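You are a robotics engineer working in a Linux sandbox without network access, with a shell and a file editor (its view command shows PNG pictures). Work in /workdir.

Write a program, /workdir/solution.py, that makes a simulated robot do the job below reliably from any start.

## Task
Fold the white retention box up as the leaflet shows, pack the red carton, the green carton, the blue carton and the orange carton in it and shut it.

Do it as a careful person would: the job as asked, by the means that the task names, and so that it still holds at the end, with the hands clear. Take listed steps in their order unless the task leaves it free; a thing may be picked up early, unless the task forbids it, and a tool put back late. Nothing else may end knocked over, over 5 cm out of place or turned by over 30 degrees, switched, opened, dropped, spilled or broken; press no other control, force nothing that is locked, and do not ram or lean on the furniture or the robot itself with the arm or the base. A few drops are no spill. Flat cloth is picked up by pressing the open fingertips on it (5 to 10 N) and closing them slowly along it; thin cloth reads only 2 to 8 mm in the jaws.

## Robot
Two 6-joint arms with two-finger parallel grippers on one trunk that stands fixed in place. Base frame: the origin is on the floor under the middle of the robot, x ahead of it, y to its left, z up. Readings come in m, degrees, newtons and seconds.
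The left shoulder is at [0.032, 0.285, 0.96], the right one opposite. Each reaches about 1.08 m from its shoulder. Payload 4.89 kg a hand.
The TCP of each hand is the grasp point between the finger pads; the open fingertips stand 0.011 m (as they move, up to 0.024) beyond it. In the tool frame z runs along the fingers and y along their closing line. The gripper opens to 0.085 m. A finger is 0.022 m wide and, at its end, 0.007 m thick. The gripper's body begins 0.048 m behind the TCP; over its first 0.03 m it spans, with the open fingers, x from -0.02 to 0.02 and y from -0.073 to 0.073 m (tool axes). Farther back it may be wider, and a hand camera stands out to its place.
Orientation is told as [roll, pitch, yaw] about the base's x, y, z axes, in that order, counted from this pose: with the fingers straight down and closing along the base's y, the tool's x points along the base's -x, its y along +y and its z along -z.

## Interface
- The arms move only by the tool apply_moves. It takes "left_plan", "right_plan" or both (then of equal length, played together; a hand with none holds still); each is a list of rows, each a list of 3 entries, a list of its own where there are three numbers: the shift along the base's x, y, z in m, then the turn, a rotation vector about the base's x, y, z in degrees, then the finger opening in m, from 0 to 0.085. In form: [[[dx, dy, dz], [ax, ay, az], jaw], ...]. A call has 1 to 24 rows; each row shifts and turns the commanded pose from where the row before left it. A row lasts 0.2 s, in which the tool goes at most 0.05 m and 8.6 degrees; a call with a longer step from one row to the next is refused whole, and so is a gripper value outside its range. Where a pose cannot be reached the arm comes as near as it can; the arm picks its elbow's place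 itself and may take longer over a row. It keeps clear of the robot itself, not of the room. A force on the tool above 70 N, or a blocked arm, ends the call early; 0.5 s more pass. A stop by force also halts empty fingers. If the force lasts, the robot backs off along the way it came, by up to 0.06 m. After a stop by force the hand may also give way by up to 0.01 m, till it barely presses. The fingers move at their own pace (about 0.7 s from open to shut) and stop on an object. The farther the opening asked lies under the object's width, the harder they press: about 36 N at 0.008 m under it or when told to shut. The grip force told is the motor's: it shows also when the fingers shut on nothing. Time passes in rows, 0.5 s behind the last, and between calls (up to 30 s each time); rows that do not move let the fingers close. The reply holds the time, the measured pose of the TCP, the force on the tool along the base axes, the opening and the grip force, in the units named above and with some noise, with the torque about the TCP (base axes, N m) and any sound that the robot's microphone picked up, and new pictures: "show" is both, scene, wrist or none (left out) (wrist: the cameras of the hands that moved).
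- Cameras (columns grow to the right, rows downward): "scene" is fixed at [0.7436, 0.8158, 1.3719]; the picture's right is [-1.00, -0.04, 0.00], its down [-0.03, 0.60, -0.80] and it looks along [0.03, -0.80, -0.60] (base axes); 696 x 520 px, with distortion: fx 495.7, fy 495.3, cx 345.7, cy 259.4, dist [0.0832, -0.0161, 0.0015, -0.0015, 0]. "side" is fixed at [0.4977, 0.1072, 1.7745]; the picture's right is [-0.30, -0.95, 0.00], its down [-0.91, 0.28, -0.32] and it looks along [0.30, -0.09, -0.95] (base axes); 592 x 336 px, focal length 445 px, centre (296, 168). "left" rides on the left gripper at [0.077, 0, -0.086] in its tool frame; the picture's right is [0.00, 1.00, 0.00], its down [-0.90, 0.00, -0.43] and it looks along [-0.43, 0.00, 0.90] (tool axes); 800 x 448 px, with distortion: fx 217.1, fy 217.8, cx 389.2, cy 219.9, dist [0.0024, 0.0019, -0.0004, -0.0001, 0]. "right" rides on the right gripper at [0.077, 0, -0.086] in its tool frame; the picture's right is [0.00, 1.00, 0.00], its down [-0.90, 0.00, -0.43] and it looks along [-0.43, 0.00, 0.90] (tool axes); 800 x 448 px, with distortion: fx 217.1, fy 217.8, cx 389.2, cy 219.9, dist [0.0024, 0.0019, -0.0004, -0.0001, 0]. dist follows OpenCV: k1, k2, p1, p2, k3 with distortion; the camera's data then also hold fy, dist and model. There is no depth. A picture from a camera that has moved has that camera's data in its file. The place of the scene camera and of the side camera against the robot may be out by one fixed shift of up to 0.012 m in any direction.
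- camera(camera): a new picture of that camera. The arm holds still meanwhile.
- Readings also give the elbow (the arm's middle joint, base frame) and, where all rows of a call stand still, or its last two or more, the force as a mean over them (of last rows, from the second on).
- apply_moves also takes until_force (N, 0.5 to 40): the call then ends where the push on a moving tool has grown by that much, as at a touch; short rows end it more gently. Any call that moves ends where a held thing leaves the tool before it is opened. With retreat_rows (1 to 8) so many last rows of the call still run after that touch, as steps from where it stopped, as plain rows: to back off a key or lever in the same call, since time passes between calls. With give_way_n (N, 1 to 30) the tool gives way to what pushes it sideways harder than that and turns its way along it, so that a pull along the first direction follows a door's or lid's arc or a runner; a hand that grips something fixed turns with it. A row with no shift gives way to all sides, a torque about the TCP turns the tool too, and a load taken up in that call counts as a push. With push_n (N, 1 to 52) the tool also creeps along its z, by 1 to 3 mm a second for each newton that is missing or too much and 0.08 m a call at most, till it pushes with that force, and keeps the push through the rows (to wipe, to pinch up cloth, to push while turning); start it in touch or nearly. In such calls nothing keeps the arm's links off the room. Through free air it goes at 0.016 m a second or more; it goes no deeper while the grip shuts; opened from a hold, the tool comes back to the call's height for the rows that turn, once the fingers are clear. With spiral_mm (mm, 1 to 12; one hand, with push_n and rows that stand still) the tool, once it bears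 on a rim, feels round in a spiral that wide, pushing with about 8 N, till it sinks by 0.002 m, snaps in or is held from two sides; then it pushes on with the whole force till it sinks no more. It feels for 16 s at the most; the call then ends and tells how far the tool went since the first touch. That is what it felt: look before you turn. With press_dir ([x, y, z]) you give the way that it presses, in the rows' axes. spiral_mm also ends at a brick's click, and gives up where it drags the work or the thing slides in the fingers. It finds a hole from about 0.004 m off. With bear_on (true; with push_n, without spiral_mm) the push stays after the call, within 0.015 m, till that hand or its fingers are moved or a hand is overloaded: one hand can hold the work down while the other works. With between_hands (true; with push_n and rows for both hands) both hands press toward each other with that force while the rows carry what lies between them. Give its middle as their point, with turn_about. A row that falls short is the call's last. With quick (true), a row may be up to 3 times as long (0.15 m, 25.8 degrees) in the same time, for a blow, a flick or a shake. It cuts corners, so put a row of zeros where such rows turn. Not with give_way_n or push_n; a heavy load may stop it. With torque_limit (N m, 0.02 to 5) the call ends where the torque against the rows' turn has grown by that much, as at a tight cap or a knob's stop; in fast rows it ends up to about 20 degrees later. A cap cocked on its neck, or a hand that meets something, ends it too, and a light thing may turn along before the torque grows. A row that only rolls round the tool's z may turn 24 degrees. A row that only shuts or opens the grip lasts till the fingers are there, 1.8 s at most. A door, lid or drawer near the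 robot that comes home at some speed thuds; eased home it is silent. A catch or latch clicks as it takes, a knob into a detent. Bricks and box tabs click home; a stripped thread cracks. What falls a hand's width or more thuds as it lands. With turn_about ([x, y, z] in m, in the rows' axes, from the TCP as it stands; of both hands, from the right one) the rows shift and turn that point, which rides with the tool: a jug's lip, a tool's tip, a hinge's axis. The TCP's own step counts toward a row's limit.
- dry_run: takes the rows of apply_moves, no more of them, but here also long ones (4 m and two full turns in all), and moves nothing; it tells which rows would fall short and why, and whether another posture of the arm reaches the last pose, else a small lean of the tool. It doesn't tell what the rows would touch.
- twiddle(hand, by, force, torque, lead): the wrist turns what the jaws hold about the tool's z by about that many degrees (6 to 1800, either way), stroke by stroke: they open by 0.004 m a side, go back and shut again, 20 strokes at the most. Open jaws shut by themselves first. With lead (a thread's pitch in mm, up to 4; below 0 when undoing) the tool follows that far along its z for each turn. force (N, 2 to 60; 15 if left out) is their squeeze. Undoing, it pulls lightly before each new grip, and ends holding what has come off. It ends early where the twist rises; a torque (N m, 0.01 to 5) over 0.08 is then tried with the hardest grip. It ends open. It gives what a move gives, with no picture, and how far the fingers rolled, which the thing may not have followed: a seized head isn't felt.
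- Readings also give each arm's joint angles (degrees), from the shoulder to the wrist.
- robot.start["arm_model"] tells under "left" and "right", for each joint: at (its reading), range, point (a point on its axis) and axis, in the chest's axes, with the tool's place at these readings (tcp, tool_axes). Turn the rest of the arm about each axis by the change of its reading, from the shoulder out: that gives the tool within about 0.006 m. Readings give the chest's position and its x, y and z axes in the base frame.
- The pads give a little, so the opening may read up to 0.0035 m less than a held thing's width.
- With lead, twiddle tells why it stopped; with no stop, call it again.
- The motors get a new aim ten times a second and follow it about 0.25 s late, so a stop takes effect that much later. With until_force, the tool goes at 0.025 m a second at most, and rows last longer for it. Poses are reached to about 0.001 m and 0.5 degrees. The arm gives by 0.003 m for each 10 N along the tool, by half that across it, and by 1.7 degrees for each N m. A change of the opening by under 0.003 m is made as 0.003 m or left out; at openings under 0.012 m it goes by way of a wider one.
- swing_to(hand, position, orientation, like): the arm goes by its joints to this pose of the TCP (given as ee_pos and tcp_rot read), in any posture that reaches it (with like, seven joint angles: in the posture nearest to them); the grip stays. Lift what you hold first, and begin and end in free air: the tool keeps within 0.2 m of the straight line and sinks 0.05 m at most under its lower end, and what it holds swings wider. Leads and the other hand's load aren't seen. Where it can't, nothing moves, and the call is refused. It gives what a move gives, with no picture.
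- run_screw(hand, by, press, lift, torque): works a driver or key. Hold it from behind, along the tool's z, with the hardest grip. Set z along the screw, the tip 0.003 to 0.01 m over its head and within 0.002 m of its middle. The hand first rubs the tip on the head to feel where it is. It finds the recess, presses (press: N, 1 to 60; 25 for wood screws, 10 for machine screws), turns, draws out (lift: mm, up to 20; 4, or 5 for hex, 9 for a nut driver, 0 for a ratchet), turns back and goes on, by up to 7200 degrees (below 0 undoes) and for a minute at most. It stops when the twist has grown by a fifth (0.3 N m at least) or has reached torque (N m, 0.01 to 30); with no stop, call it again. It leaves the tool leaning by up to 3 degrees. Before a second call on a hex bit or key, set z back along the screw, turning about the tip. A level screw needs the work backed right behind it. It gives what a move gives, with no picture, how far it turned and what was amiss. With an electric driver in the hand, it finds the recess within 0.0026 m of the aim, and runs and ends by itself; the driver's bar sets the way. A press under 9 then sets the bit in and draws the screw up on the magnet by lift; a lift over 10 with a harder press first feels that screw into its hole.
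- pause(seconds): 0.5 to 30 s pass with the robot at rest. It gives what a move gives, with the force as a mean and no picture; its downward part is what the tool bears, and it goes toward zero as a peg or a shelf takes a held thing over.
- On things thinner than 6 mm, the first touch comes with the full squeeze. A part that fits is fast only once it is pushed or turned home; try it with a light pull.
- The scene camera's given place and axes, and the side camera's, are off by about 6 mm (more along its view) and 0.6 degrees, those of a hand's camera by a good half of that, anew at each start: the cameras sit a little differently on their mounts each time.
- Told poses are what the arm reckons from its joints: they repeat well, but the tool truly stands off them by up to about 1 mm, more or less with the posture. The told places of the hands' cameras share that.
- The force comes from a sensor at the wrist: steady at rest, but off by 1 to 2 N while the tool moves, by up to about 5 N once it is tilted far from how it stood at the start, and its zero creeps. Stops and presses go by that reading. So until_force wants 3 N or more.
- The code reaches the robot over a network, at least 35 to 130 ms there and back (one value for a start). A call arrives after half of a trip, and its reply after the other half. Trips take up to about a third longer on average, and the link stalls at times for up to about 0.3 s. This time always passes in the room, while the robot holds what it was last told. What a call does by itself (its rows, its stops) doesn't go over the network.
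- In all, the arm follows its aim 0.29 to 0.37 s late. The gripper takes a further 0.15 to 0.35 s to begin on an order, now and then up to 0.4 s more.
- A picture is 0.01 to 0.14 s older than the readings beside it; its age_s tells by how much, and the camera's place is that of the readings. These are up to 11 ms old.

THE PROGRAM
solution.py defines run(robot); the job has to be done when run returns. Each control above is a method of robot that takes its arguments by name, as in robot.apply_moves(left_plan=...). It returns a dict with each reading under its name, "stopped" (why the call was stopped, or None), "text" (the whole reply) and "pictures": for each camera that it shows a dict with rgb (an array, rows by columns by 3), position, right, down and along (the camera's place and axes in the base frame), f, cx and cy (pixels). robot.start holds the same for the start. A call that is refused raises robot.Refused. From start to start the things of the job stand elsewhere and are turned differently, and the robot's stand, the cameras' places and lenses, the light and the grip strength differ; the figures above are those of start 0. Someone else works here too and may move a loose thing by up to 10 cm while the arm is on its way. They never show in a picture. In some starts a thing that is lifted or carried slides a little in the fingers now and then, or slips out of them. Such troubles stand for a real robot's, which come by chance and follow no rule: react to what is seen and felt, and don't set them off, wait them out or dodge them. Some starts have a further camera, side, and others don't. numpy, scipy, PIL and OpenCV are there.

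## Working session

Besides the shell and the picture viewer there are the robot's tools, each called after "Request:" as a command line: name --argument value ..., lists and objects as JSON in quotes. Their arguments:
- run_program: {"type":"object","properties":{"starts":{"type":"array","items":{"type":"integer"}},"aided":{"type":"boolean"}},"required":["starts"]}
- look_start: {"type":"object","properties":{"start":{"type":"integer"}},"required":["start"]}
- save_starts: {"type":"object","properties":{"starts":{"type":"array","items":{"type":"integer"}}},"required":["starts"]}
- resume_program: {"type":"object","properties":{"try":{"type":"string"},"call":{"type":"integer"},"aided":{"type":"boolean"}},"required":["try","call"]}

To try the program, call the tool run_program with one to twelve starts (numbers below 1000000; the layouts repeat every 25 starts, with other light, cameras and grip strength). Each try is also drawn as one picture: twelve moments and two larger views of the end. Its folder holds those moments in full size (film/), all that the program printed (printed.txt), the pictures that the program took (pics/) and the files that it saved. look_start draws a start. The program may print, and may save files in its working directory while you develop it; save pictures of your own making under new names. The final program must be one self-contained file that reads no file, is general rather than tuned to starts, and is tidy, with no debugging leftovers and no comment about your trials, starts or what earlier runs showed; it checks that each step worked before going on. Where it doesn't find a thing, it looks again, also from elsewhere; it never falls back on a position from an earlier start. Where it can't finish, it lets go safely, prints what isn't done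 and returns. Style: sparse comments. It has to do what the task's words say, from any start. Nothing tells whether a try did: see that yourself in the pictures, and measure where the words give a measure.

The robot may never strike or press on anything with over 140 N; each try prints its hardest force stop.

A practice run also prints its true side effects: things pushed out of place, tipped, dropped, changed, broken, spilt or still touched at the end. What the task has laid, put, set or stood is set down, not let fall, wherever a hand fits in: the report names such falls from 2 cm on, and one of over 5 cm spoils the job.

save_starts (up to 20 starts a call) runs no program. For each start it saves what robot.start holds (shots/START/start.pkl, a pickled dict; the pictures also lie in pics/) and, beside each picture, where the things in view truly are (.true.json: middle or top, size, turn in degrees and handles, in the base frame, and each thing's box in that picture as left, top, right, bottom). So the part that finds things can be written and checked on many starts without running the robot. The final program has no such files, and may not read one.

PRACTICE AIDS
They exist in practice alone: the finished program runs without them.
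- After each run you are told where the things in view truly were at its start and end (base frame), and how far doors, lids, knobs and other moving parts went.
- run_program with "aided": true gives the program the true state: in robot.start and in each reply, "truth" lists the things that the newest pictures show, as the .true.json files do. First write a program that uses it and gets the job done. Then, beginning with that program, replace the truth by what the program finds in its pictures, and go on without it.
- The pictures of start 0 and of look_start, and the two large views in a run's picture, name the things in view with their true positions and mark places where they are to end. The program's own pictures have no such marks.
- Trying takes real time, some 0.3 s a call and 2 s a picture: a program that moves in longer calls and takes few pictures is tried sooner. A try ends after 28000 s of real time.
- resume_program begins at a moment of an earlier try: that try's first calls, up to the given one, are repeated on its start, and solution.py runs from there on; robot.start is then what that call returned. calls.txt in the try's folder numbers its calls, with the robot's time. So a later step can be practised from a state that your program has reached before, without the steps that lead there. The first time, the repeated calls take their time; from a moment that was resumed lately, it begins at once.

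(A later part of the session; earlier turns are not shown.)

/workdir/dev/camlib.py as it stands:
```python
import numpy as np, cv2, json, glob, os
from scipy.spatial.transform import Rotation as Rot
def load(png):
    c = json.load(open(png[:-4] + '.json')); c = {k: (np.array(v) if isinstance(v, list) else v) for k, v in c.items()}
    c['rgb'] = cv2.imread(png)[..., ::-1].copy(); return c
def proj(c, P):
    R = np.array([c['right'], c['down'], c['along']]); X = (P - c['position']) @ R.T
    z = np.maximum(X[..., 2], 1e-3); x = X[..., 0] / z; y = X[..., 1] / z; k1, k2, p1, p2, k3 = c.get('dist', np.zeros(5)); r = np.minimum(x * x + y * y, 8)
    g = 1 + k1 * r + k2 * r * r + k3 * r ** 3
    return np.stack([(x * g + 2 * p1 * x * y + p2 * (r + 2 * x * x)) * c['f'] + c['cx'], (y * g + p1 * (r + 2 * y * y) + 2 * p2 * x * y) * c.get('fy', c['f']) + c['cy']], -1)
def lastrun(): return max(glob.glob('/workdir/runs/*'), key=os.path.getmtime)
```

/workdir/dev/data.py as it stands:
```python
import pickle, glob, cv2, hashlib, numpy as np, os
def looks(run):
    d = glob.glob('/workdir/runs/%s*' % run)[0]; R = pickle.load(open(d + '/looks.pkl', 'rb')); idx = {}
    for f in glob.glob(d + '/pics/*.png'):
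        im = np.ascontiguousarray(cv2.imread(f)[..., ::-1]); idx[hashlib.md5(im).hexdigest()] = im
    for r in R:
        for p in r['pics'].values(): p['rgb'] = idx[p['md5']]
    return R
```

```bash
cd /workdir/dev; cat rep.py; cat tk.py | head -40
```

```text
"""My own rough stand-in for the robot and the blank, for checking motion geometry offline."""
import numpy as np, mujoco, cv2, sys, os
from scipy.spatial.transform import Rotation as Rot
from scipy.spatial import ConvexHull
import kin
R0 = np.diag([-1., 1., -1.]); T = 0.003; ZT = 0.74
def mir(P): return [(-x, y) for x, y in P]
def flip(P): return [(x, -y) for x, y in P]
def rect(x0, x1, y0, y1): return [(x0, y0), (x1, y0), (x1, y1), (x0, y1)]
EAR = [(94.5, 73.2), (142.5, 73.2), (142.5, 112.5), (132.5, 132.4), (94.5, 132.4)]
WING = [(87, 136), (95.8, 138), (104.7, 143.7), (113.3, 153), (121.5, 165.3), (129.4, 181), (131.7, 190), (131.7, 248.5), (87, 266)]
PAN = {'base': (None, None, None, rect(-91.4, 91.4, -76.5, 76.5), 0),
       'right side': ('base', (91.4, 0), (0, -1), rect(91.4, 144.4, -73.2, 73.2), 146), 'left side': ('base', (-91.4, 0), (0, 1), rect(-144.4, -91.4, -73.2, 73.2), 146),
       'right back ear': ('right side', (118, 73.2), (1, 0), EAR, 48), 'left back ear': ('left side', (-118, 73.2), (1, 0), mir(EAR), 48),
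       'right front ear': ('right side', (118, -73.2), (-1, 0), flip(EAR), 48), 'left front ear': ('left side', (-118, -73.2), (-1, 0), mir(flip(EAR)), 48),
       'front wall': ('base', (0, -76.5), (-1, 0), rect(-92, 92, -129.6, -76.5), 183), 'wall top': ('front wall', (0, -129.6), (-1, 0), rect(-88.5, 88.5, -136.4, -129.6), 177),
       'inner wall': ('wall top', (0, -136.4), (-1, 0), [(-88.3, -136.4), (88.3, -136.4), (85.5, -186.6), (-85.5, -186.6)], 176),
       'back wall': ('base', (0, 76.5), (1, 0), rect(-91.4, 91.4, 76.5, 129.7), 183), 'lid': ('back wall', (0, 129.7), (1, 0), rect(-87, 87, 129.7, 272.7), 174),
       'right lid wing': ('lid', (87, 201), (0, -1), WING, 130), 'left lid wing': ('lid', (-87, 201), (0, 1), mir(WING), 130),
       'lid flap': ('lid', (0, 272.7), (1, 0), [(-82.5, 272.7), (82.5, 272.7), (70.7, 317.5), (-70.7, 317.5)], 165)}
COL = {'red': (.7, .1, .08), 'green': (.05, .45, .2), 'blue': (.08, .15, .6), 'orange': (.85, .35, .05)}
def s(v): return ' '.join('%.6g' % x for x in np.ravel(v))
class Refused(Exception): pass
class Sim:
    Refused = Refused
    def __init__(S, box=(0.749, -0.095, -2), cartons=None, edge=0.58, ela=16, ty=1.62, mu=0.6, mut=0.5, lock=True, hands=None, pics=False, init=None):
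        S.edge = edge * 1000; S.ela = np.radians(ela); S.lock = lock; S.pics = pics; A = []; X = []; S.nm = 0
        def mesh(V): S.nm += 1; A.append(f'<mesh name="m{S.nm}" vertex="{s(V)}"/>'); return f'type="mesh" mesh="m{S.nm}"'
        def panel(n, o):
            par, pv, ax, P, L = PAN[n]; pv = np.array(pv or (0, 0)) / 1000; P = np.array(P) / 1000 - pv
            g = f'<geom name="{n}" {mesh([(x, y, z) for x, y in P for z in (-T / 2, T / 2)])} density="150" rgba=".85 .84 .8 1" friction="{mut}" contype="1" conaffinity="7"/>'
            kids = ''.join(panel(k, pv) for k in PAN if PAN[k][0] == n)
            if par is None: return f'<body name="{n}" pos="{box[0]} {box[1]} {ZT + T / 2}" euler="0 0 {box[2]}"><freejoint name="base"/>{g}{kids}</body>'
            return f'<body name="{n}" pos="{s(pv - o)} 0"><joint name="{n}" axis="{s(ax)} 0" stiffness="{ty * L / 1000 / S.ela}" damping="{L * 1e-4}" armature="3e-5" range="-60 175"/>{g}{kids}</body>'
        def bar(a, b, w, t):
            a, b = np.array(a), np.array(b); d = (b - a) / np.linalg.norm(b - a) * t / 2; n = np.array([-d[1], d[0]])
            return mesh([(x, *p) for p in (a + n, a - n, b + n, b - n, a - d * .8, b + d * .8) for x in (-w, w)])
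        EQ = []; AC = []; hands = hands or {'left': (0.54, 0.2, 1.04), 'right': (0.56, -0.3, 1.03)}
        for h, ct, ca in (('left', 2, 5), ('right', 4, 3)):
            G = f'rgba=".1 .1 .1 1" contype="{ct}" conaffinity="{ca}" friction="{mu}" priority="1"'; F = ''
            for k in (1, -1):
                F += f'''<body pos="0 {k * .0132} -.0775" gravcomp="1"><joint name="{h}{k}a" axis="{k} 0 0" armature="2e-3" damping=".3"/><geom name="{h} link{k}" {bar((0, 0), (k * .037, .044), .0195, .011)} {G} mass=".03"/>
<body pos="0 {k * .037} .044" gravcomp="1"><joint name="{h}{k}b" axis="{-k} 0 0" armature="1e-3"/><geom name="{h} pad{k}" type="box" size=".011 .0035 .01875" pos="0 {-k * .0042} .0258" {G.replace('.1 .1 .1', '.25 .25 .25')} mass=".03"/>
<geom name="{h} foll{k}" {mesh([(x, k * y, z) for x in (-.0075, .0075) for y, z in ((-.004, -.005), (-.004, .03), (.001, .03), (.005, .008), (.023, -.003), (.02, -.012))])} {G} mass=".02"/></body></body>
<body pos="0 {k * .0306} -.0835" gravcomp="1"><joint name="{h}{k}c" axis="{k} 0 0" armature="1e-3"/><geom name="{h} drv{k}" {bar((0, 0), (k * .0315, -.0038), .0075, .011)} {G} mass=".01"/><geom name="{h} cpl{k}" {bar((k * .0315, -.0038), (k * .0376, .0435), .0135, .011)} {G} mass=".02"/></body>'''
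                EQ += [f'<joint joint1="{h}{k}{j}" joint2="{h}1a" solref=".003 1" solimp=".99 .999 .001"/>' for j in 'abc' if (k, j) != (1, 'a')]
            p = s(hands[h])
            X.append(f'''<body name="{h}m" mocap="true" pos="{p}" quat="0 0 1 0"/><body name="{h}" pos="{p}" quat="0 0 1 0" gravcomp="1"><freejoint name="{h}"/><inertial pos="0 0 0" mass="2" diaginertia=".02 .02 .02"/>
<geom name="{h} body" type="cylinder" size=".0375 .028" pos="0 0 -.112" {G}/><geom name="{h} palm" type="box" size=".02 .03 .011" pos="0 0 -.075" {G}/><geom name="{h} wrist" type="cylinder" size=".041 .07" pos="0 0 -.21" {G}/>
<geom name="{h} cam" type="box" size=".014 .018 .014" pos=".084 0 -.101" euler="0 -25 0" {G}/><geom name="{h} stalk" type="box" size=".025 .005 .004" pos=".055 0 -.12" {G}/>{F}</body>''')
            EQ.append(f'<weld body1="{h}m" body2="{h}" solref="-250 -12" solimp=".9 .9 .001" torquescale="1"/>')
            AC.append(f'<position name="{h}" joint="{h}1a" kp="120" forcerange="-4 4"/>')
        for j in ('front wall', 'wall top', 'inner wall'): EQ.append(f'<joint name="lock {j}" joint1="{j}" polycoef="1.5708 0 0 0 0" active="false" solref=".004 1" solimp=".99 .999 .001"/>')
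        cartons = cartons or {'red': (0.802, 0.389, -116), 'green': (0.9, 0.381, 128), 'blue': (0.67, -0.389, -167), 'orange': (0.922, -0.333, 96)}
        for n, c in cartons.items(): X.append(f'<body name="{n}" pos="{c[0]} {c[1]} {ZT + .0105}" euler="0 0 {c[2]}"><freejoint/><geom name="{n}" type="box" size=".033 .018 .0105" mass=".02" rgba="{s(COL[n])} 1" friction="{mut}" contype="1" conaffinity="7"/></body>')
        B = panel('base', None); EX = ''
        xml = f'''<mujoco><compiler angle="degree"/><option timestep="0.001" cone="elliptic" impratio="30" noslip_iterations="2" integrator="implicitfast"/><default><geom solref=".003 1" solimp=".99 .998 .001"/></default><asset>{''.join(A)}</asset><worldbody>
<geom name="table" type="box" size=".4 1 .02" pos="{edge + .4} 0 {ZT - .02}" rgba=".36 .38 .38 1" friction="{mut}" contype="1" conaffinity="7"/>{B}{''.join(X)}</worldbody>
<contact>{EX}<exclude body1="front wall" body2="inner wall"/></contact><equality>{''.join(EQ)}</equality><actuator>{''.join(AC)}</actuator></mujoco>'''
        m = S.m = mujoco.MjModel.from_xml_string(xml); d = S.d = mujoco.MjData(m); m.dof_armature[:3] = .15; m.dof_armature[3:6] = 1e-3; m.dof_armature[6:20] = 3e-4; mujoco.mj_setConst(m, d); mujoco.mj_forward(m, d)
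        S.names = [m.joint(i + 1).name for i in range(14)]; S.ja = np.array([m.joint(n).qposadr[0] for n in S.names]); S.cartons = cartons; S.peak = np.zeros(14); S.len = np.array([PAN[n][4] for n in S.names]) / 146
        assert [m.joint(i + 1).name for i in range(14)] == S.names or print([m.joint(i + 1).name for i in range(14)])
        S.H = ('left', 'right'); S.aim = {h: S.pose(h) for h in S.H}; S.lag = {h: S.pose(h) for h in S.H}; S.jaw = {h: .085 for h in S.H}; S.jw = dict(S.jaw); S.bear = {h: None for h in S.H}
        S.own = np.array([0 if m.geom(g).name.startswith('left ') and m.geom(g).name not in PAN else 1 if m.geom(g).name.startswith('right ') and m.geom(g).name not in PAN else -1 for g in range(m.ngeom)])
        S.F = np.zeros((2, 3)); S.touch = {}; S.locked = False; S.frames = []; S.every = None; S.minq = {}; S.faces = None; S.calls = 0; S.fmax = 0; S.sound = None
        for n, (peak, now) in (init or {}).items():
            for i, k in enumerate(S.names):
                if k.endswith(n): S.peak[i] = peak; d.qpos[S.ja[i]] = m.qpos_spring[S.ja[i]] = np.radians(now)
        S.run(0.2); S.start = S.read(None, 'both')
    def pose(S, h): b = S.d.body(h); return b.xpos.copy(), b.xmat.reshape(3, 3).copy()
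    def width(S, h): return max(0., 2 * (.0055 + .0575 * np.sin(np.radians(40.06) - S.d.joint(h + '1a').qpos[0])))
    def run(S, t):
        m, d = S.m, S.d; f6 = np.zeros(6)
        for _ in range(round(t / .01)):
            for i, h in enumerate(S.H):
                p, R = S.aim[h]
                if S.bear[h] is not None:
                    n, F = S.bear[h]; p = p + n * np.clip((F + S.F[i] @ n) * .0015, -.02, .02) * .01; S.aim[h] = (p, R)
                q, Q = S.lag[h]; q = q + (p - q) * .09; Q = Rot.from_rotvec(Rot.from_matrix(R @ Q.T).as_rotvec() * .09).as_matrix() @ Q if abs(R - Q).max() > 1e-5 else Q; S.lag[h] = (q, Q)
                d.mocap_pos[i] = q; mujoco.mju_mat2Quat(d.mocap_quat[i], Q.ravel())
                S.jw[h] += np.clip(S.jaw[h] - S.jw[h], -.0012, .0012); w = S.jw[h] - (0.004 if S.jw[h] < .0005 else 0); d.ctrl[i] = np.radians(40.06) - np.arcsin((w / 2 - .0055) / .0575)
            for _ in range(5):
                mujoco.mj_step(m, d, 2); q = d.qpos[S.ja]
            r = m.qpos_spring[S.ja]; S.peak = np.maximum(S.peak, np.degrees(q)); r = r + np.maximum(.65 * (q - .175) - r, 0) * .012 + np.minimum(q + .2 + np.maximum(r, 0) * 1.5 - r, 0) * .012; m.qpos_spring[S.ja] = r
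            m.jnt_stiffness[1:15] = S.len * np.interp(S.peak, [0, 10, 20, 35, 60, 85, 104, 180], [1.2, 1.2, .85, .65, .4, .22, .15, .13])
            if S.lock and not S.locked and (abs(np.degrees(q[6:9]) - 90) < 12).all() and abs(np.degrees(q[6:9]).sum() - 270) < 9:
                S.locked = True; d.eq_active[-3:] = 1; S.sound = 'a click'
            F = np.zeros((2, 3))
            for c in range(d.ncon):
                k = d.contact[c]; a, b = S.own[k.geom1], S.own[k.geom2]
                if a < 0 and b < 0: continue
                mujoco.mj_contactForce(m, d, c, f6); f = k.frame.reshape(3, 3).T @ f6[:3]
                if a >= 0: F[a] -= f
                if b >= 0: F[b] += f
                n = (m.geom(k.geom1).name, m.geom(k.geom2).name)
                if f6[0] > .2 and not any('pad' in x for x in n): S.touch[n] = max(S.touch.get(n, (0,)), (round(float(f6[0]), 1), round(d.time, 1)))
            S.F += (F - S.F) * .4; S.fmax = max(S.fmax, np.linalg.norm(S.F, axis=1).max())
            if S.every and round(d.time * 100) % round(S.every * 100) == 0: S.frames.append((d.time, d.geom_xpos.copy(), d.geom_xmat.copy()))
    def clear(S, poses):
        C = {}
        for h in S.H:
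            p, R = poses[h]; q = kin.ik(h, p, R)
            if q is None or (q < kin.LO).any() or (q > kin.HI).any(): return -1, f'{h} joints {q}'
            P = kin.fk(h, q, True)[2]; L = lambda a, b, r: [(*(a + (b - a) * t), r) for t in np.linspace(0, 1, 6)]
            up = P[6] - R[:, 2] * .05; w1 = P[5] + (P[5] - P[6]) * .5; w0 = P[4] + (P[4] - P[5]) * .4
            C[h] = np.array(L(P[1], P[2], .06) + L(P[3], P[4], .045) + L(w0, P[5], .043) + L(w1, P[6], .043) + L(up, p - R[:, 2] * .15, .04))
            low = (C[h][:30, 2] - C[h][:30, 3] - ZT)[C[h][:30, 0] > .52]
            if len(low) and low.min() < .01: return -1, f'{h} arm at the table'
            S.minq[h] = min(S.minq.get(h, 99), q[2])
        a, b = C['left'], C['right']
        return (np.linalg.norm(a[:, None, :3] - b[None, :, :3], axis=2) - a[:, None, 3] - b[None, :, 3]).min(), 'arms meet'
    def apply_moves(S, left_plan=None, right_plan=None, show=None, until_force=None, push_n=None, press_dir=None, bear_on=False, **kw):
        plans = {h: p for h, p in zip(S.H, (left_plan, right_plan)) if p}; stop = None; extra = {}; S.calls += 1
        n = len(next(iter(plans.values())))
        if not 1 <= n <= 24 or any(len(p) != n or any(np.linalg.norm(r[0]) > .05 or np.linalg.norm(r[1]) > (24 if np.linalg.norm(np.cross(r[1], S.pose(h)[1][:, 2])) < .3 else 8.6) or not 0 <= r[2] <= .085 for r in p) for h, p in plans.items()): raise Refused('rows')
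        for h in S.H:
            if h in plans: S.bear[h] = None
        F0 = S.F.copy()
        if push_n:
            for h in plans: S.bear[h] = (np.array(press_dir, float) / np.linalg.norm(press_dir) if press_dir is not None else S.aim[h][1][:, 2].copy(), push_n)
            for _ in range(60):
                if all(-S.F[S.H.index(h)] @ S.bear[h][0] > push_n * .8 for h in plans): break
                S.run(.05)
        for i in range(n):
            nxt = {h: (S.aim[h][0] + plans[h][i][0], Rot.from_rotvec(np.radians(plans[h][i][1])).as_matrix() @ S.aim[h][1]) if h in plans else S.aim[h] for h in S.H}
            c, why = S.clear(nxt); S.gap = min(getattr(S, 'gap', 1), c)
            if c < 0.005: extra[next(iter(plans)) + ' hand out of reach, approached as far as the arm can'] = f'row {i + 1} {why} {c:.3f}'; break
            k = max([10] + [int(np.linalg.norm(p[i][0]) / .025 / .02) for p in plans.values() if until_force])
            for h in plans: S.jaw[h] = plans[h][i][2]
            for _ in range(k):
                for h in plans: S.aim[h] = (S.aim[h][0] + np.array(plans[h][i][0]) / k, Rot.from_rotvec(np.radians(plans[h][i][1]) / k).as_matrix() @ S.aim[h][1])
                S.run(.02)
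                for h in plans:
                    j = S.H.index(h)
                    S.over = getattr(S, 'over', 0) * .7 + (np.linalg.norm(S.F[j]) > 70)
                    if S.over > 1.6: stop = f'stopped in row {i + 1} ({h} hand): the force on the tool passed its limit'
                    if until_force and np.linalg.norm(S.F[j] - F0[j]) > until_force: stop = f'stopped in row {i + 1} ({h} hand): the force on the tool changed by as much as was asked'
                if stop: break
            if np.linalg.norm(S.pose('left')[0] - S.pose('right')[0]) < .25:
                g = min((round(mujoco.mj_geomDistance(S.m, S.d, a, b, .05, None) or 1, 4), S.m.geom(a).name, S.m.geom(b).name, round(S.d.time)) for a in np.flatnonzero(S.own == 0) for b in np.flatnonzero(S.own == 1))
                S.hgap = min(getattr(S, 'hgap', (1,)), g)
            if stop:
                for h in plans: S.aim[h] = S.lag[h] = S.pose(h)
                break
            if all(not np.any(p[i][0]) and not np.any(p[i][1]) for p in plans.values()):
                for _ in range(16):
                    if all(abs(S.jaw[h] - S.jw[h]) < 1e-6 for h in plans): break
                    S.run(.1)
        S.run(.6)
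        if not bear_on:
            for h in plans: S.bear[h] = None
        o = S.read(stop, show, plans); o.update(extra); S.run(.15); return o
    def pause(S, seconds): S.run(seconds); return S.read(None)
    def camera(S, camera): o = S.read(None); o['pictures'] = {camera: S.picture(camera)} if S.pics else {camera: None}; return o
    def picture(S, c):
        if c in S.H:
            p, R = S.pose(c); o = dict(position=p + R @ [.077, 0, -.086], right=R[:, 1], down=R @ [-.9023, 0, -.4311], along=R @ [-.4311, 0, .9023], f=217.1, cx=389.2, cy=219.9); size = (800, 448)
        else: o = look([.7436, .8158, 1.3719], [.77, 0, .75], 495., (696, 520)) if c == 'scene' else look([.5, .1, 1.77], [.8, 0, .74], 445., (592, 336)); size = (696, 520) if c == 'scene' else (592, 336)
        o['rgb'] = S.render(o, size, skip=(c + ' cam', c + ' stalk')); o['age_s'] = .03; return o
    def read(S, stop, show=None, moved=('left', 'right')):
        o = {'stopped': stop, 'text': '', 'time_s': round(S.d.time, 1), 'pictures': {}}
        if S.sound: o['sound'] = S.sound; S.sound = None
        for i, h in enumerate(S.H):
            p, R = S.pose(h); q = kin.ik(h, p, R)
            o.update({h + '_ee_pos': p.round(4).tolist(), h + '_tcp_rot': Rot.from_matrix(R @ R0).as_euler('xyz', degrees=True).round(2).tolist(), h + '_contact_force': S.F[i].round(1).tolist(), h + '_ft_torque': [0, 0, 0], h + '_width': round(S.width(h), 4), h + '_finger_force': 0., h + '_joint angles': np.insert(q if q is not None else np.zeros(6), 2, 0).tolist()})
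        if show and S.pics:
            for c in ([] if show == 'scene' else list(moved)) + ([] if show == 'wrist' else ['scene']): o['pictures'][c] = S.picture(c)
        def thing(n, b):
            b = S.d.body(b); R = b.xmat.reshape(3, 3); return dict(name=n, centre=b.xpos.round(4).tolist(), yaw=round(np.degrees(np.arctan2(R[1, 0], R[0, 0])), 1), tilt=round(np.degrees(np.arccos(min(1, R[2, 2])))))
        o['truth'] = [thing('white retention box', 'base')] + [thing(n + ' carton', n) for n in S.cartons] + [dict(name='white retention box ' + n, now=round(np.degrees(S.d.qpos[a]), 1)) for n, a in zip(S.names, S.ja)]
        return o
    def render(S, c, size, state=None, skip=()):
        m = S.m
        if S.faces is None:
            S.faces = []
                z = m.geom_size[g]; t = m.geom_type[g]
                if t == 7: a = m.mesh_vertadr[m.geom_dataid[g]]; V = m.mesh_vert[a:a + m.mesh_vertnum[m.geom_dataid[g]]].astype(float)
                elif t == 6: V = np.array([(x, y, w) for x in (-1, 1) for y in (-1, 1) for w in (-1, 1)]) * z
                else: V = np.array([(z[0] * np.cos(a), z[0] * np.sin(a), w * z[1]) for a in np.arange(12) * np.pi / 6 for w in (-1, 1)])
                for e in np.unique(ConvexHull(V).equations.round(3), axis=0):
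                    P = V[abs(V @ e[:3] + e[3] - (V @ e[:3] + e[3]).max()) < 3e-4]
                    if len(P) < 3: continue
                    u = P[0] - P.mean(0); v = np.cross(e[:3], u); S.faces.append((g, P[np.argsort(np.arctan2((P - P.mean(0)) @ v, (P - P.mean(0)) @ u))], e[:3]))
        xp, xm = state or (S.d.geom_xpos, S.d.geom_xmat); W, H = size; img = np.full((H, W, 3), 150, np.uint8); zb = np.zeros((H, W), np.float32); C = np.array([c['right'], c['down'], c['along']])
        for g, P, n in S.faces:
            if m.geom(g).name in skip: continue
            R = xm[g].reshape(3, 3); X = (P @ R.T + xp[g] - c['position']) @ C.T; nw = R @ n; nc = C @ nw; d0 = nc @ X[0]
            if d0 >= -1e-6 or X[:, 2].max() < .02: continue
            if X[:, 2].min() < .02:
                Y = []
                for a, b in zip(X, np.roll(X, -1, 0)):
                    if a[2] >= .02: Y.append(a)
                    if (a[2] >= .02) != (b[2] >= .02): Y.append(a + (b - a) * (.02 - a[2]) / (b[2] - a[2]))
                X = np.array(Y)
            uv = X[:, :2] / X[:, 2:] * c['f'] + [c['cx'], c['cy']]; a = np.clip(uv.min(0).astype(int) - 1, 0, size); b = np.clip(uv.max(0).astype(int) + 2, 0, size)
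            if (b <= a).any(): continue
            u, v = np.arange(a[0], b[0], dtype='f4')[None], np.arange(a[1], b[1], dtype='f4')[:, None]; k = np.ones((b[1] - a[1], b[0] - a[0]), bool)
            for p, q in zip(uv, np.roll(uv, -1, 0)): k &= (q[0] - p[0]) * (v - p[1]) - (q[1] - p[1]) * (u - p[0]) <= 0
            iz = (nc[0] * (u - c['cx']) / c['f'] + nc[1] * (v - c['cy']) / c['f'] + nc[2]) / d0; Z = zb[a[1]:b[1], a[0]:b[0]]; k &= iz > Z; Z[k] = iz[k]
            col = m.geom_rgba[g, :3] * (.62 + .3 * nw @ [.45, .25, .85]); img[a[1]:b[1], a[0]:b[0]][k] = np.clip(col * 255 + (25 * nw @ [.3, .6, .7] + 15 if S.own[g] >= 0 else 0), 0, 255)
        return img
    def film(S, path, eye, at, times, cols=4, size=(480, 360), f=520):
        ims = []
        for t in times:
            tt, xp, xm = min(S.frames, key=lambda a: abs(a[0] - t)); im = S.render(look(eye, at, f, size), size, (xp, xm)); cv2.putText(im, '%.1f' % tt, (4, 16), 0, .5, (255, 255, 0)); ims.append(im)
        while len(ims) % cols: ims.append(ims[0] * 0)
        cv2.imwrite(path, np.vstack([np.hstack(ims[i:i + cols]) for i in range(0, len(ims), cols)])[..., ::-1])
def look(eye, at, f, size):
    z = np.subtract(at, eye); z /= np.linalg.norm(z); x = np.cross(z, [0, 0, 1]); x /= np.linalg.norm(x)
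    return dict(position=np.array(eye, float), right=x, down=np.cross(z, x), along=z, f=f, cx=size[0] / 2, cy=size[1] / 2)
def play(files, **kw):
    S = Sim(**kw); S.every = 0.2; ns = {}; exec(compile(''.join(open(f).read() for f in files), 'prog', 'exec'), ns); S.ns = ns
    return S, ns
exec(open('core.py').read() + open('see.py').read() + open('find.py').read()); del print
import data, time
from camlib import load
NAMES = {'near': 'left side', 'far': 'right side', 'near front ear': 'left front ear', 'far front ear': 'right front ear', 'near back ear': 'left back ear', 'far back ear': 'right back ear',
         'front': 'front wall', 'top': 'wall top', 'inner': 'inner wall', 'back': 'back wall', 'lid': 'lid', 'near wing': 'left lid wing', 'far wing': 'right lid wing', 'flap': 'lid flap'}
def true_state(truth, side):
    b = truth['white retention box']; x = np.zeros(18); x[:4] = b['centre'][0] * 1000, side * b['centre'][1] * 1000, b['yaw'] if side > 0 else (360 - b['yaw']) % 360 - 180, 740
    swap = lambda n: n if side > 0 else n.replace('left', 'X').replace('right', 'left').replace('X', 'right')
    for k, n in NAMES.items(): x[BLANK.index[k]] = truth.get('white retention box ' + swap(n), {'now': 0})['now']
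    return x
def draw(x, v, scale=1):
    im = cv2.resize(v.rgb[..., ::-1].astype('u1'), None, fx=scale, fy=scale); e = BLANK.edges(x, v); P = e.P
    if len(P):
        ok, _ = v.match(e, 1.5)
        for u, o in zip(v.project(P), ok): cv2.circle(im, tuple(np.round((u + .5) * scale * 8 - 4).astype(int).tolist()), 9, (0, 255, 0) if o else (0, 0, 255), -1, cv2.LINE_AA, 3)
    return im
def sheet(ims, cols):
    while len(ims) % cols: ims.append(ims[0] * 0)
    cv2.imwrite('../tmp/a.png', np.vstack([np.hstack(ims[i:i + cols]) for i in range(0, len(ims), cols)]))
def views(r, mounts, names=(L, F)): return [View(n, p, np.diag([1., r['side'], 1]), mounts[n]) for n, p in r['pics'].items() if n in names and p['position'][2] > 0.775]
```

```bash
cd /workdir; ./show 041_start0 5 6 | head -30; echo; ./show 041_start14 5 6 | head -34; echo; grep spy runs/03[789]_start19/log.txt runs/040_start19/log.txt | sed 's/  */ /g; s/\[ /[/g; s/runs\///; s/_start19.log.txt//' | grep 'top=' | cut -c1-190
```

```text
== step 5 fold and lock the front wall call 207
L28 attempt t=421 [622.9 -20.5 0.1] sup 0.90 err [-0.1 0.5 0.1] far=90
L29 hold t=429 [623.3 -20.4 -0.] sup 0.91 err [-0.7 0.6 -0.]
 . lift 225 r tip [-77.8 -88.6 70.3] F [1.4 -1.3 -0.7] w 0.0
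L30 fold_front t=448 [624. -20.1 -0.] sup 0.87 err [-0. 0.9 -0.] front=49(47)
 . sweep 233 r tip [-30.4 -83. 92.6] F [1.2 -1.3 0.9] w 0.0
 . sweep 234 r tip [-28.8 -63.2 71.1] F [1.6 -3.1 8.2] w 0.0
 . sweep 235 r tip [-29. -58.9 59.9] F [-0.8 -12.4 22.9] w 0.0
 . sweep 237 r tip [-32. -35.6 21.5] F [-0. 1.3 3.9] w 0.0
 . tuck 240 r tip [-29.6 -115.4 125.6] F [0.5 0.3 -0.1] w 85.3
L31 tuck t=469 [624.4 -18.4 -0.3] sup 0.75 err [-0.6 2.6 -0.3] front=52(52) top=52(35) inner=22(43) near=87(87) NFE=82(85) far=89(87) FFE=81(85)
 . tuck 244 r tip [-29.4 -44.1 64.1] F [-0.3 -3.5 -0.6] w 85.3
 . tuck 245 r tip [-30.2 -53. 55.4] F [1.5 -3.4 3.6] w 62.8
 . tuck 246 r tip [-29.2 -52.3 47.2] F [1.5 -5.8 5.7] w 61.1
 . tuck 247 r tip [-30. -52.8 40.1] F [0.8 -7.9 7.2] w 57.1
 . tuck 249 r tip [-29.9 -54.9 32.8] F [-0.1 -3.2 -1.1] w 51.7
 . tuck 250 r tip [-29.9 -58.3 29.4] F [1.1 -8.2 4.] w 43.3
 . tuck 252 r tip [-29.9 -61.7 26.1] F [-1.8 -5.2 6.6] w 35.9
 . tuck 253 r tip [-29.6 -64.2 22.] F [0.1 -7.8 8.4] w 29.6
 . tuck 254 r tip [-29.4 -67.7 18.5] F [-0.8 -8.6 10.2] w 22.9
 . tuck 255 r tip [-29.7 -73.6 17.] F [2.6 -7.3 -2.7] w 9.7
 . tuck 256 r tip [-29.7 -73.6 17.] F [1.1 -7.7 -2.2] w 9.7
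 . tuck 257 r tip [-30.5 -73.2 18.8] F [0.3 2.2 1.2] w 30.4
 . seat 259 r tip [-10.2 -72.2 84.5] F [0.1 0.1 0.] w 0.0
 . seat 261 r tip [-9.9 -71.6 54.5] F [-7.6 0.2 35.6] w 0.0
 . seat 263 r tip [20.1 -73.2 85.3] F [0. -0.1 0.6] w 0.0
 . seat 265 r tip [19.9 -72.3 54.5] F [-10.4 -1.8 37.9] w 0.0
 . seat 267 r tip [-29.3 -73.6 85.5] F [0.5 0. 0.1] w 0.0
 . seat 269 r tip [-30. -71.5 54.5] F [-8.2 -1.9 38.1] w 0.0
L32 attempt t=517 [625.1 -18.9 -0.7] sup 0.80 err [0.1 0.1 0.3] front=50(50) top=95(35) inner=2(66) FFE=90(86)

== step 5 fold and lock the front wall call 191
L24 attempt t=416 [673.6 -21.4 0.6] sup 0.78 err [0.6 0.6 0.6] far=89
L25 hold t=424 [673.6 -24.2 0.5] sup 0.88 err [0.6 -2.2 0.5]
 . lift 209 r tip [-77.8 -88.6 70.1] F [-3.2 -0.6 5.6] w 0.0
L26 fold_front t=441 [673.6 -24.2 0.] sup 0.83 err [-0.4 -2.2 0.] front=47(46) near=86(83)
 . sweep 217 r tip [-29.9 -84. 93.9] F [0.1 -0.7 -2.9] w 0.0
 . sweep 218 r tip [-29.4 -63.6 70.5] F [-0.6 -2.9 6.4] w 0.0
 . sweep 219 r tip [-29.3 -57.9 59.6] F [-2.2 -8.8 18.9] w 0.0
 . sweep 221 r tip [-31.3 -36.3 21.9] F [0.9 1.6 3.1] w 0.0
 . tuck 224 r tip [-30.3 -115. 125.5] F [-0.7 0.5 -1.9] w 85.1
L27 tuck t=461 [676. -23.1 0.4] sup 0.82 err [1. -2.1 0.4] front=50(52) top=55(37) inner=22(42) near=88(87) NFE=79(85) far=90(87) FFE=81(85)
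 . tuck 228 r tip [-30.1 -43.6 64.5] F [-1.4 -2. -0.8] w 85.1
 . tuck 229 r tip [-29.8 -52.5 53.8] F [-1.3 -0.5 -1.1] w 62.7
 . tuck 230 r tip [-29.8 -51.9 46.3] F [0.3 -1.1 -0.4] w 60.0
 . tuck 231 r tip [-29.8 -51.7 39.4] F [0.2 -0.7 -0.1] w 56.3
 . tuck 232 r tip [-30. -54.6 32.9] F [0.5 -1.4 0.5] w 51.2
 . tuck 233 r tip [-30.3 -56.8 27.6] F [-0.7 -1.7 0.2] w 44.5
 . tuck 234 r tip [-30. -59.7 23.9] F [-0.6 -1.5 0.] w 37.1
 . tuck 236 r tip [-30. -63.9 20.9] F [2. 1. -0.3] w 28.0
 . tuck 237 r tip [-30.2 -67.5 18.5] F [-0.4 0.1 3.] w 20.8
 . tuck 238 r tip [-30.3 -72.3 17.9] F [2.1 2.3 -9.8] w 9.6
 . tuck 239 r tip [-30.1 -72.5 17.9] F [0.5 4.5 -9.4] w 9.1
 . tuck 240 r tip [-30.1 -71.9 18.9] F [-1.1 1.4 0.8] w 30.7
 . seat 242 r tip [-9.7 -73. 84.2] F [-0.7 -0.1 0.] w 0.0
 . seat 244 r tip [-10. -71.8 53.8] F [-9.9 -2.1 37.9] w 0.0
 . seat 246 r tip [20. -73.5 85.5] F [-0.8 -0.6 -0.6] w 0.0
 . seat 248 r tip [20.2 -72.5 53.9] F [-10.4 -2.5 39.1] w 0.0
 . seat 250 r tip [-30.4 -72.7 85.6] F [0.5 -0.4 -0.2] w 0.0
 . seat 252 r tip [-29.8 -72.9 53.7] F [-8.1 -4.8 39.] w 0.0
L28 attempt t=508 [676.1 -21.6 0.5] sup 0.85 err [1.1 -0.6 0.5] front=42(48) top=95(37) inner=8(66)
L29 hold t=516 [676.1 -22.5 0.4] sup 0.86 err [1.1 -0.5 0.4] front=42(48) top=95(37) inner=9(66)
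 . tuck 265 r tip [-28.9 -115. 124.6] F [-0.5 0.8 -1.9] w 84.8
L30 tuck t=520 [676.8 -21.7 0.6] sup 0.77 err [0.8 0.3 0.6] front=42(48) top=95(37) inner=8(66)
 . tuck 269 r tip [-30. -43.5 64.9] F [0.8 -2.1 -2.2] w 85.1

038: spy (90, 0, 0, 32, 42) 18 [628. -21. -2.] front=86 top=4 inner=3 near=85 far=79 NFE=89 FFE=88 tip [-30.8 -83.2 93.2] F [1.9 -0.5 0. ]
038: spy (90, 25, 4, 21.5, 34) 22 [628. -21. -2.] front=91 top=11 inner=9 near=84 far=79 NFE=101 FFE=95 tip [-29.7 -67.8 82.9] F [2.5 -2. 2.6]
038: spy (90, 50, 8, 11, 26) 26 [628. -21. -2.] front=92 top=30 inner=12 near=84 far=79 NFE=114 FFE=101 tip [-29.1 -63. 69.8] F [1.5 -2.2 8.9]
038: spy (90, 66, 9.3, 11.7, 19) 30 [628. -21. -2.] front=92 top=54 inner=11 near=84 far=81 NFE=115 FFE=103 tip [-29.5 -59.4 62.6] F [2.9 -2.4 9.3]
038: spy (90, 81, 10.7, 12.3, 12) 34 [628. -21. -2.] front=92 top=59 inner=11 near=84 far=82 NFE=117 FFE=105 tip [-29.6 -58.4 61. ] F [1.5 -7. 14.7]
038: spy (90, 97, 12, 13, 5) 38 [628. -21. -2.] front=92 top=64 inner=13 near=84 far=83 NFE=115 FFE=107 tip [-29.4 -57.8 59.3] F [-0.8 -13.9 28.7]
038: spy (90, 97, 14, 26, 5) 42 [629. -19. -2.] front=92 top=58 inner=32 near=84 far=84 NFE=112 FFE=107 tip [-28.6 -47.2 57.5] F [-1.7 -24.2 47.5]
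039: spy (90, 0, 0, 32, 42) 87 [625. -18. 0.] front=86 top=4 inner=3 near=84 far=87 NFE=89 FFE=89 tip [-30. -83.1 93.4] F [1.1 -0.8 -0.1]
039: spy (90, 25, 4, 21.5, 34) 91 [625. -18. 0.] front=90 top=12 inner=10 near=84 far=87 NFE=91 FFE=90 tip [-29.2 -68.1 83.2] F [2.9 -2.9 4. ]
039: spy (90, 50, 8, 11, 26) 95 [625. -18. 0.] front=90 top=36 inner=12 near=84 far=87 NFE=93 FFE=90 tip [-29.8 -63. 69.3] F [0.5 -1. 8.8]
039: spy (90, 66, 9.3, 11.7, 19) 99 [625. -18. 0.] front=91 top=60 inner=10 near=85 far=88 NFE=95 FFE=91 tip [-29.5 -59.5 62.2] F [2. -2.2 8.2]
039: spy (90, 81, 10.7, 12.3, 12) 103 [625. -18. 0.] front=91 top=72 inner=10 near=87 far=88 NFE=96 FFE=92 tip [-29.7 -58. 58.8] F [1.9 -3.9 8.9]
039: spy (90, 97, 12, 13, 5) 107 [625. -18. 0.] front=91 top=87 inner=9 near=89 far=89 NFE=96 FFE=92 tip [-30.4 -55.7 54.1] F [1.6 -4.2 9.3]
039: spy (90, 97, 14, 26, 5) 111 [625. -18. 0.] front=90 top=97 inner=12 near=90 far=90 NFE=92 FFE=91 tip [-31. -43.3 46.6] F [1.4 -1.3 5.8]
039: spy (90, 97, 23, 30, 5) 115 [625. -18. 0.] front=90 top=98 inner=13 near=90 far=90 NFE=91 FFE=91 tip [-30.3 -40.6 44.3] F [0.3 -1.1 7. ]
039: spy (90, 97, 32, 34, 5) 119 [625. -18. 0.] front=90 top=99 inner=24 near=90 far=90 NFE=90 FFE=90 tip [-29.6 -39.2 37.1] F [1. 0.3 7. ]
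040: spy (90, 0, 0, 32, 42) 18 [628. -21. -2.] front=86 top=3 inner=3 near=85 far=79 NFE=89 FFE=89 tip [-30.7 -83.2 93. ] F [2.2 -0.6 -0.1]
040: spy (90, 25, 4, 21.5, 34) 22 [628. -21. -2.] front=91 top=11 inner=8 near=84 far=79 NFE=100 FFE=94 tip [-29.5 -68.9 82.9] F [1.3 -2.3 3.1]
040: spy (90, 50, 8, 11, 26) 26 [628. -21. -2.] front=92 top=33 inner=12 near=84 far=79 NFE=113 FFE=100 tip [-29.5 -62. 69.2] F [0.7 -1.7 8.5]
040: spy (87, 62, 9, 11, 21) 30 [628. -21. -2.] front=92 top=42 inner=11 near=84 far=79 NFE=113 FFE=100 tip [-29.5 -63.1 64.9] F [1.7 -1. 10. ]
040: spy (86, 75, 10, 11.5, 15) 34 [628. -21. -2.] front=92 top=55 inner=10 near=84 far=81 NFE=108 FFE=102 tip [-29.7 -63. 61.2] F [2.6 -0. 11.6]
040: spy (86, 88, 11, 12, 10) 38 [628. -21. -2.] front=92 top=64 inner=10 near=84 far=83 NFE=107 FFE=103 tip [-29.8 -62.3 59.6] F [3.9 -5. 15. ]
040: spy (87, 98, 12, 13, 5) 42 [629. -21. -2.] front=92 top=68 inner=10 near=84 far=84 NFE=107 FFE=105 tip [-29.9 -61.4 58.5] F [-1. -13.8 27.1]
040: spy (90, 97, 14, 26, 5) 46 [629. -21. -2.] front=92 top=50 inner=50 near=85 far=85 NFE=104 FFE=103 tip [-28. -43.8 55.2] F [0.6 -14.6 39.9]
040: spy (90, 97, 32, 34, 5) 50 [629. -21. -2.] front=88 top=71 inner=74 near=87 far=87 NFE=89 FFE=89 tip [-34.7 -35. 19.9] F [0.6 1.2 3.8]
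040: spy (90, 97, 42, 38, 5) 54 [629. -21. -2.] front=87 top=67 inner=73 near=88 far=88 NFE=89 FFE=89 tip [-29.9 -39.3 30. ] F [0.5 2.3 4. ]
```

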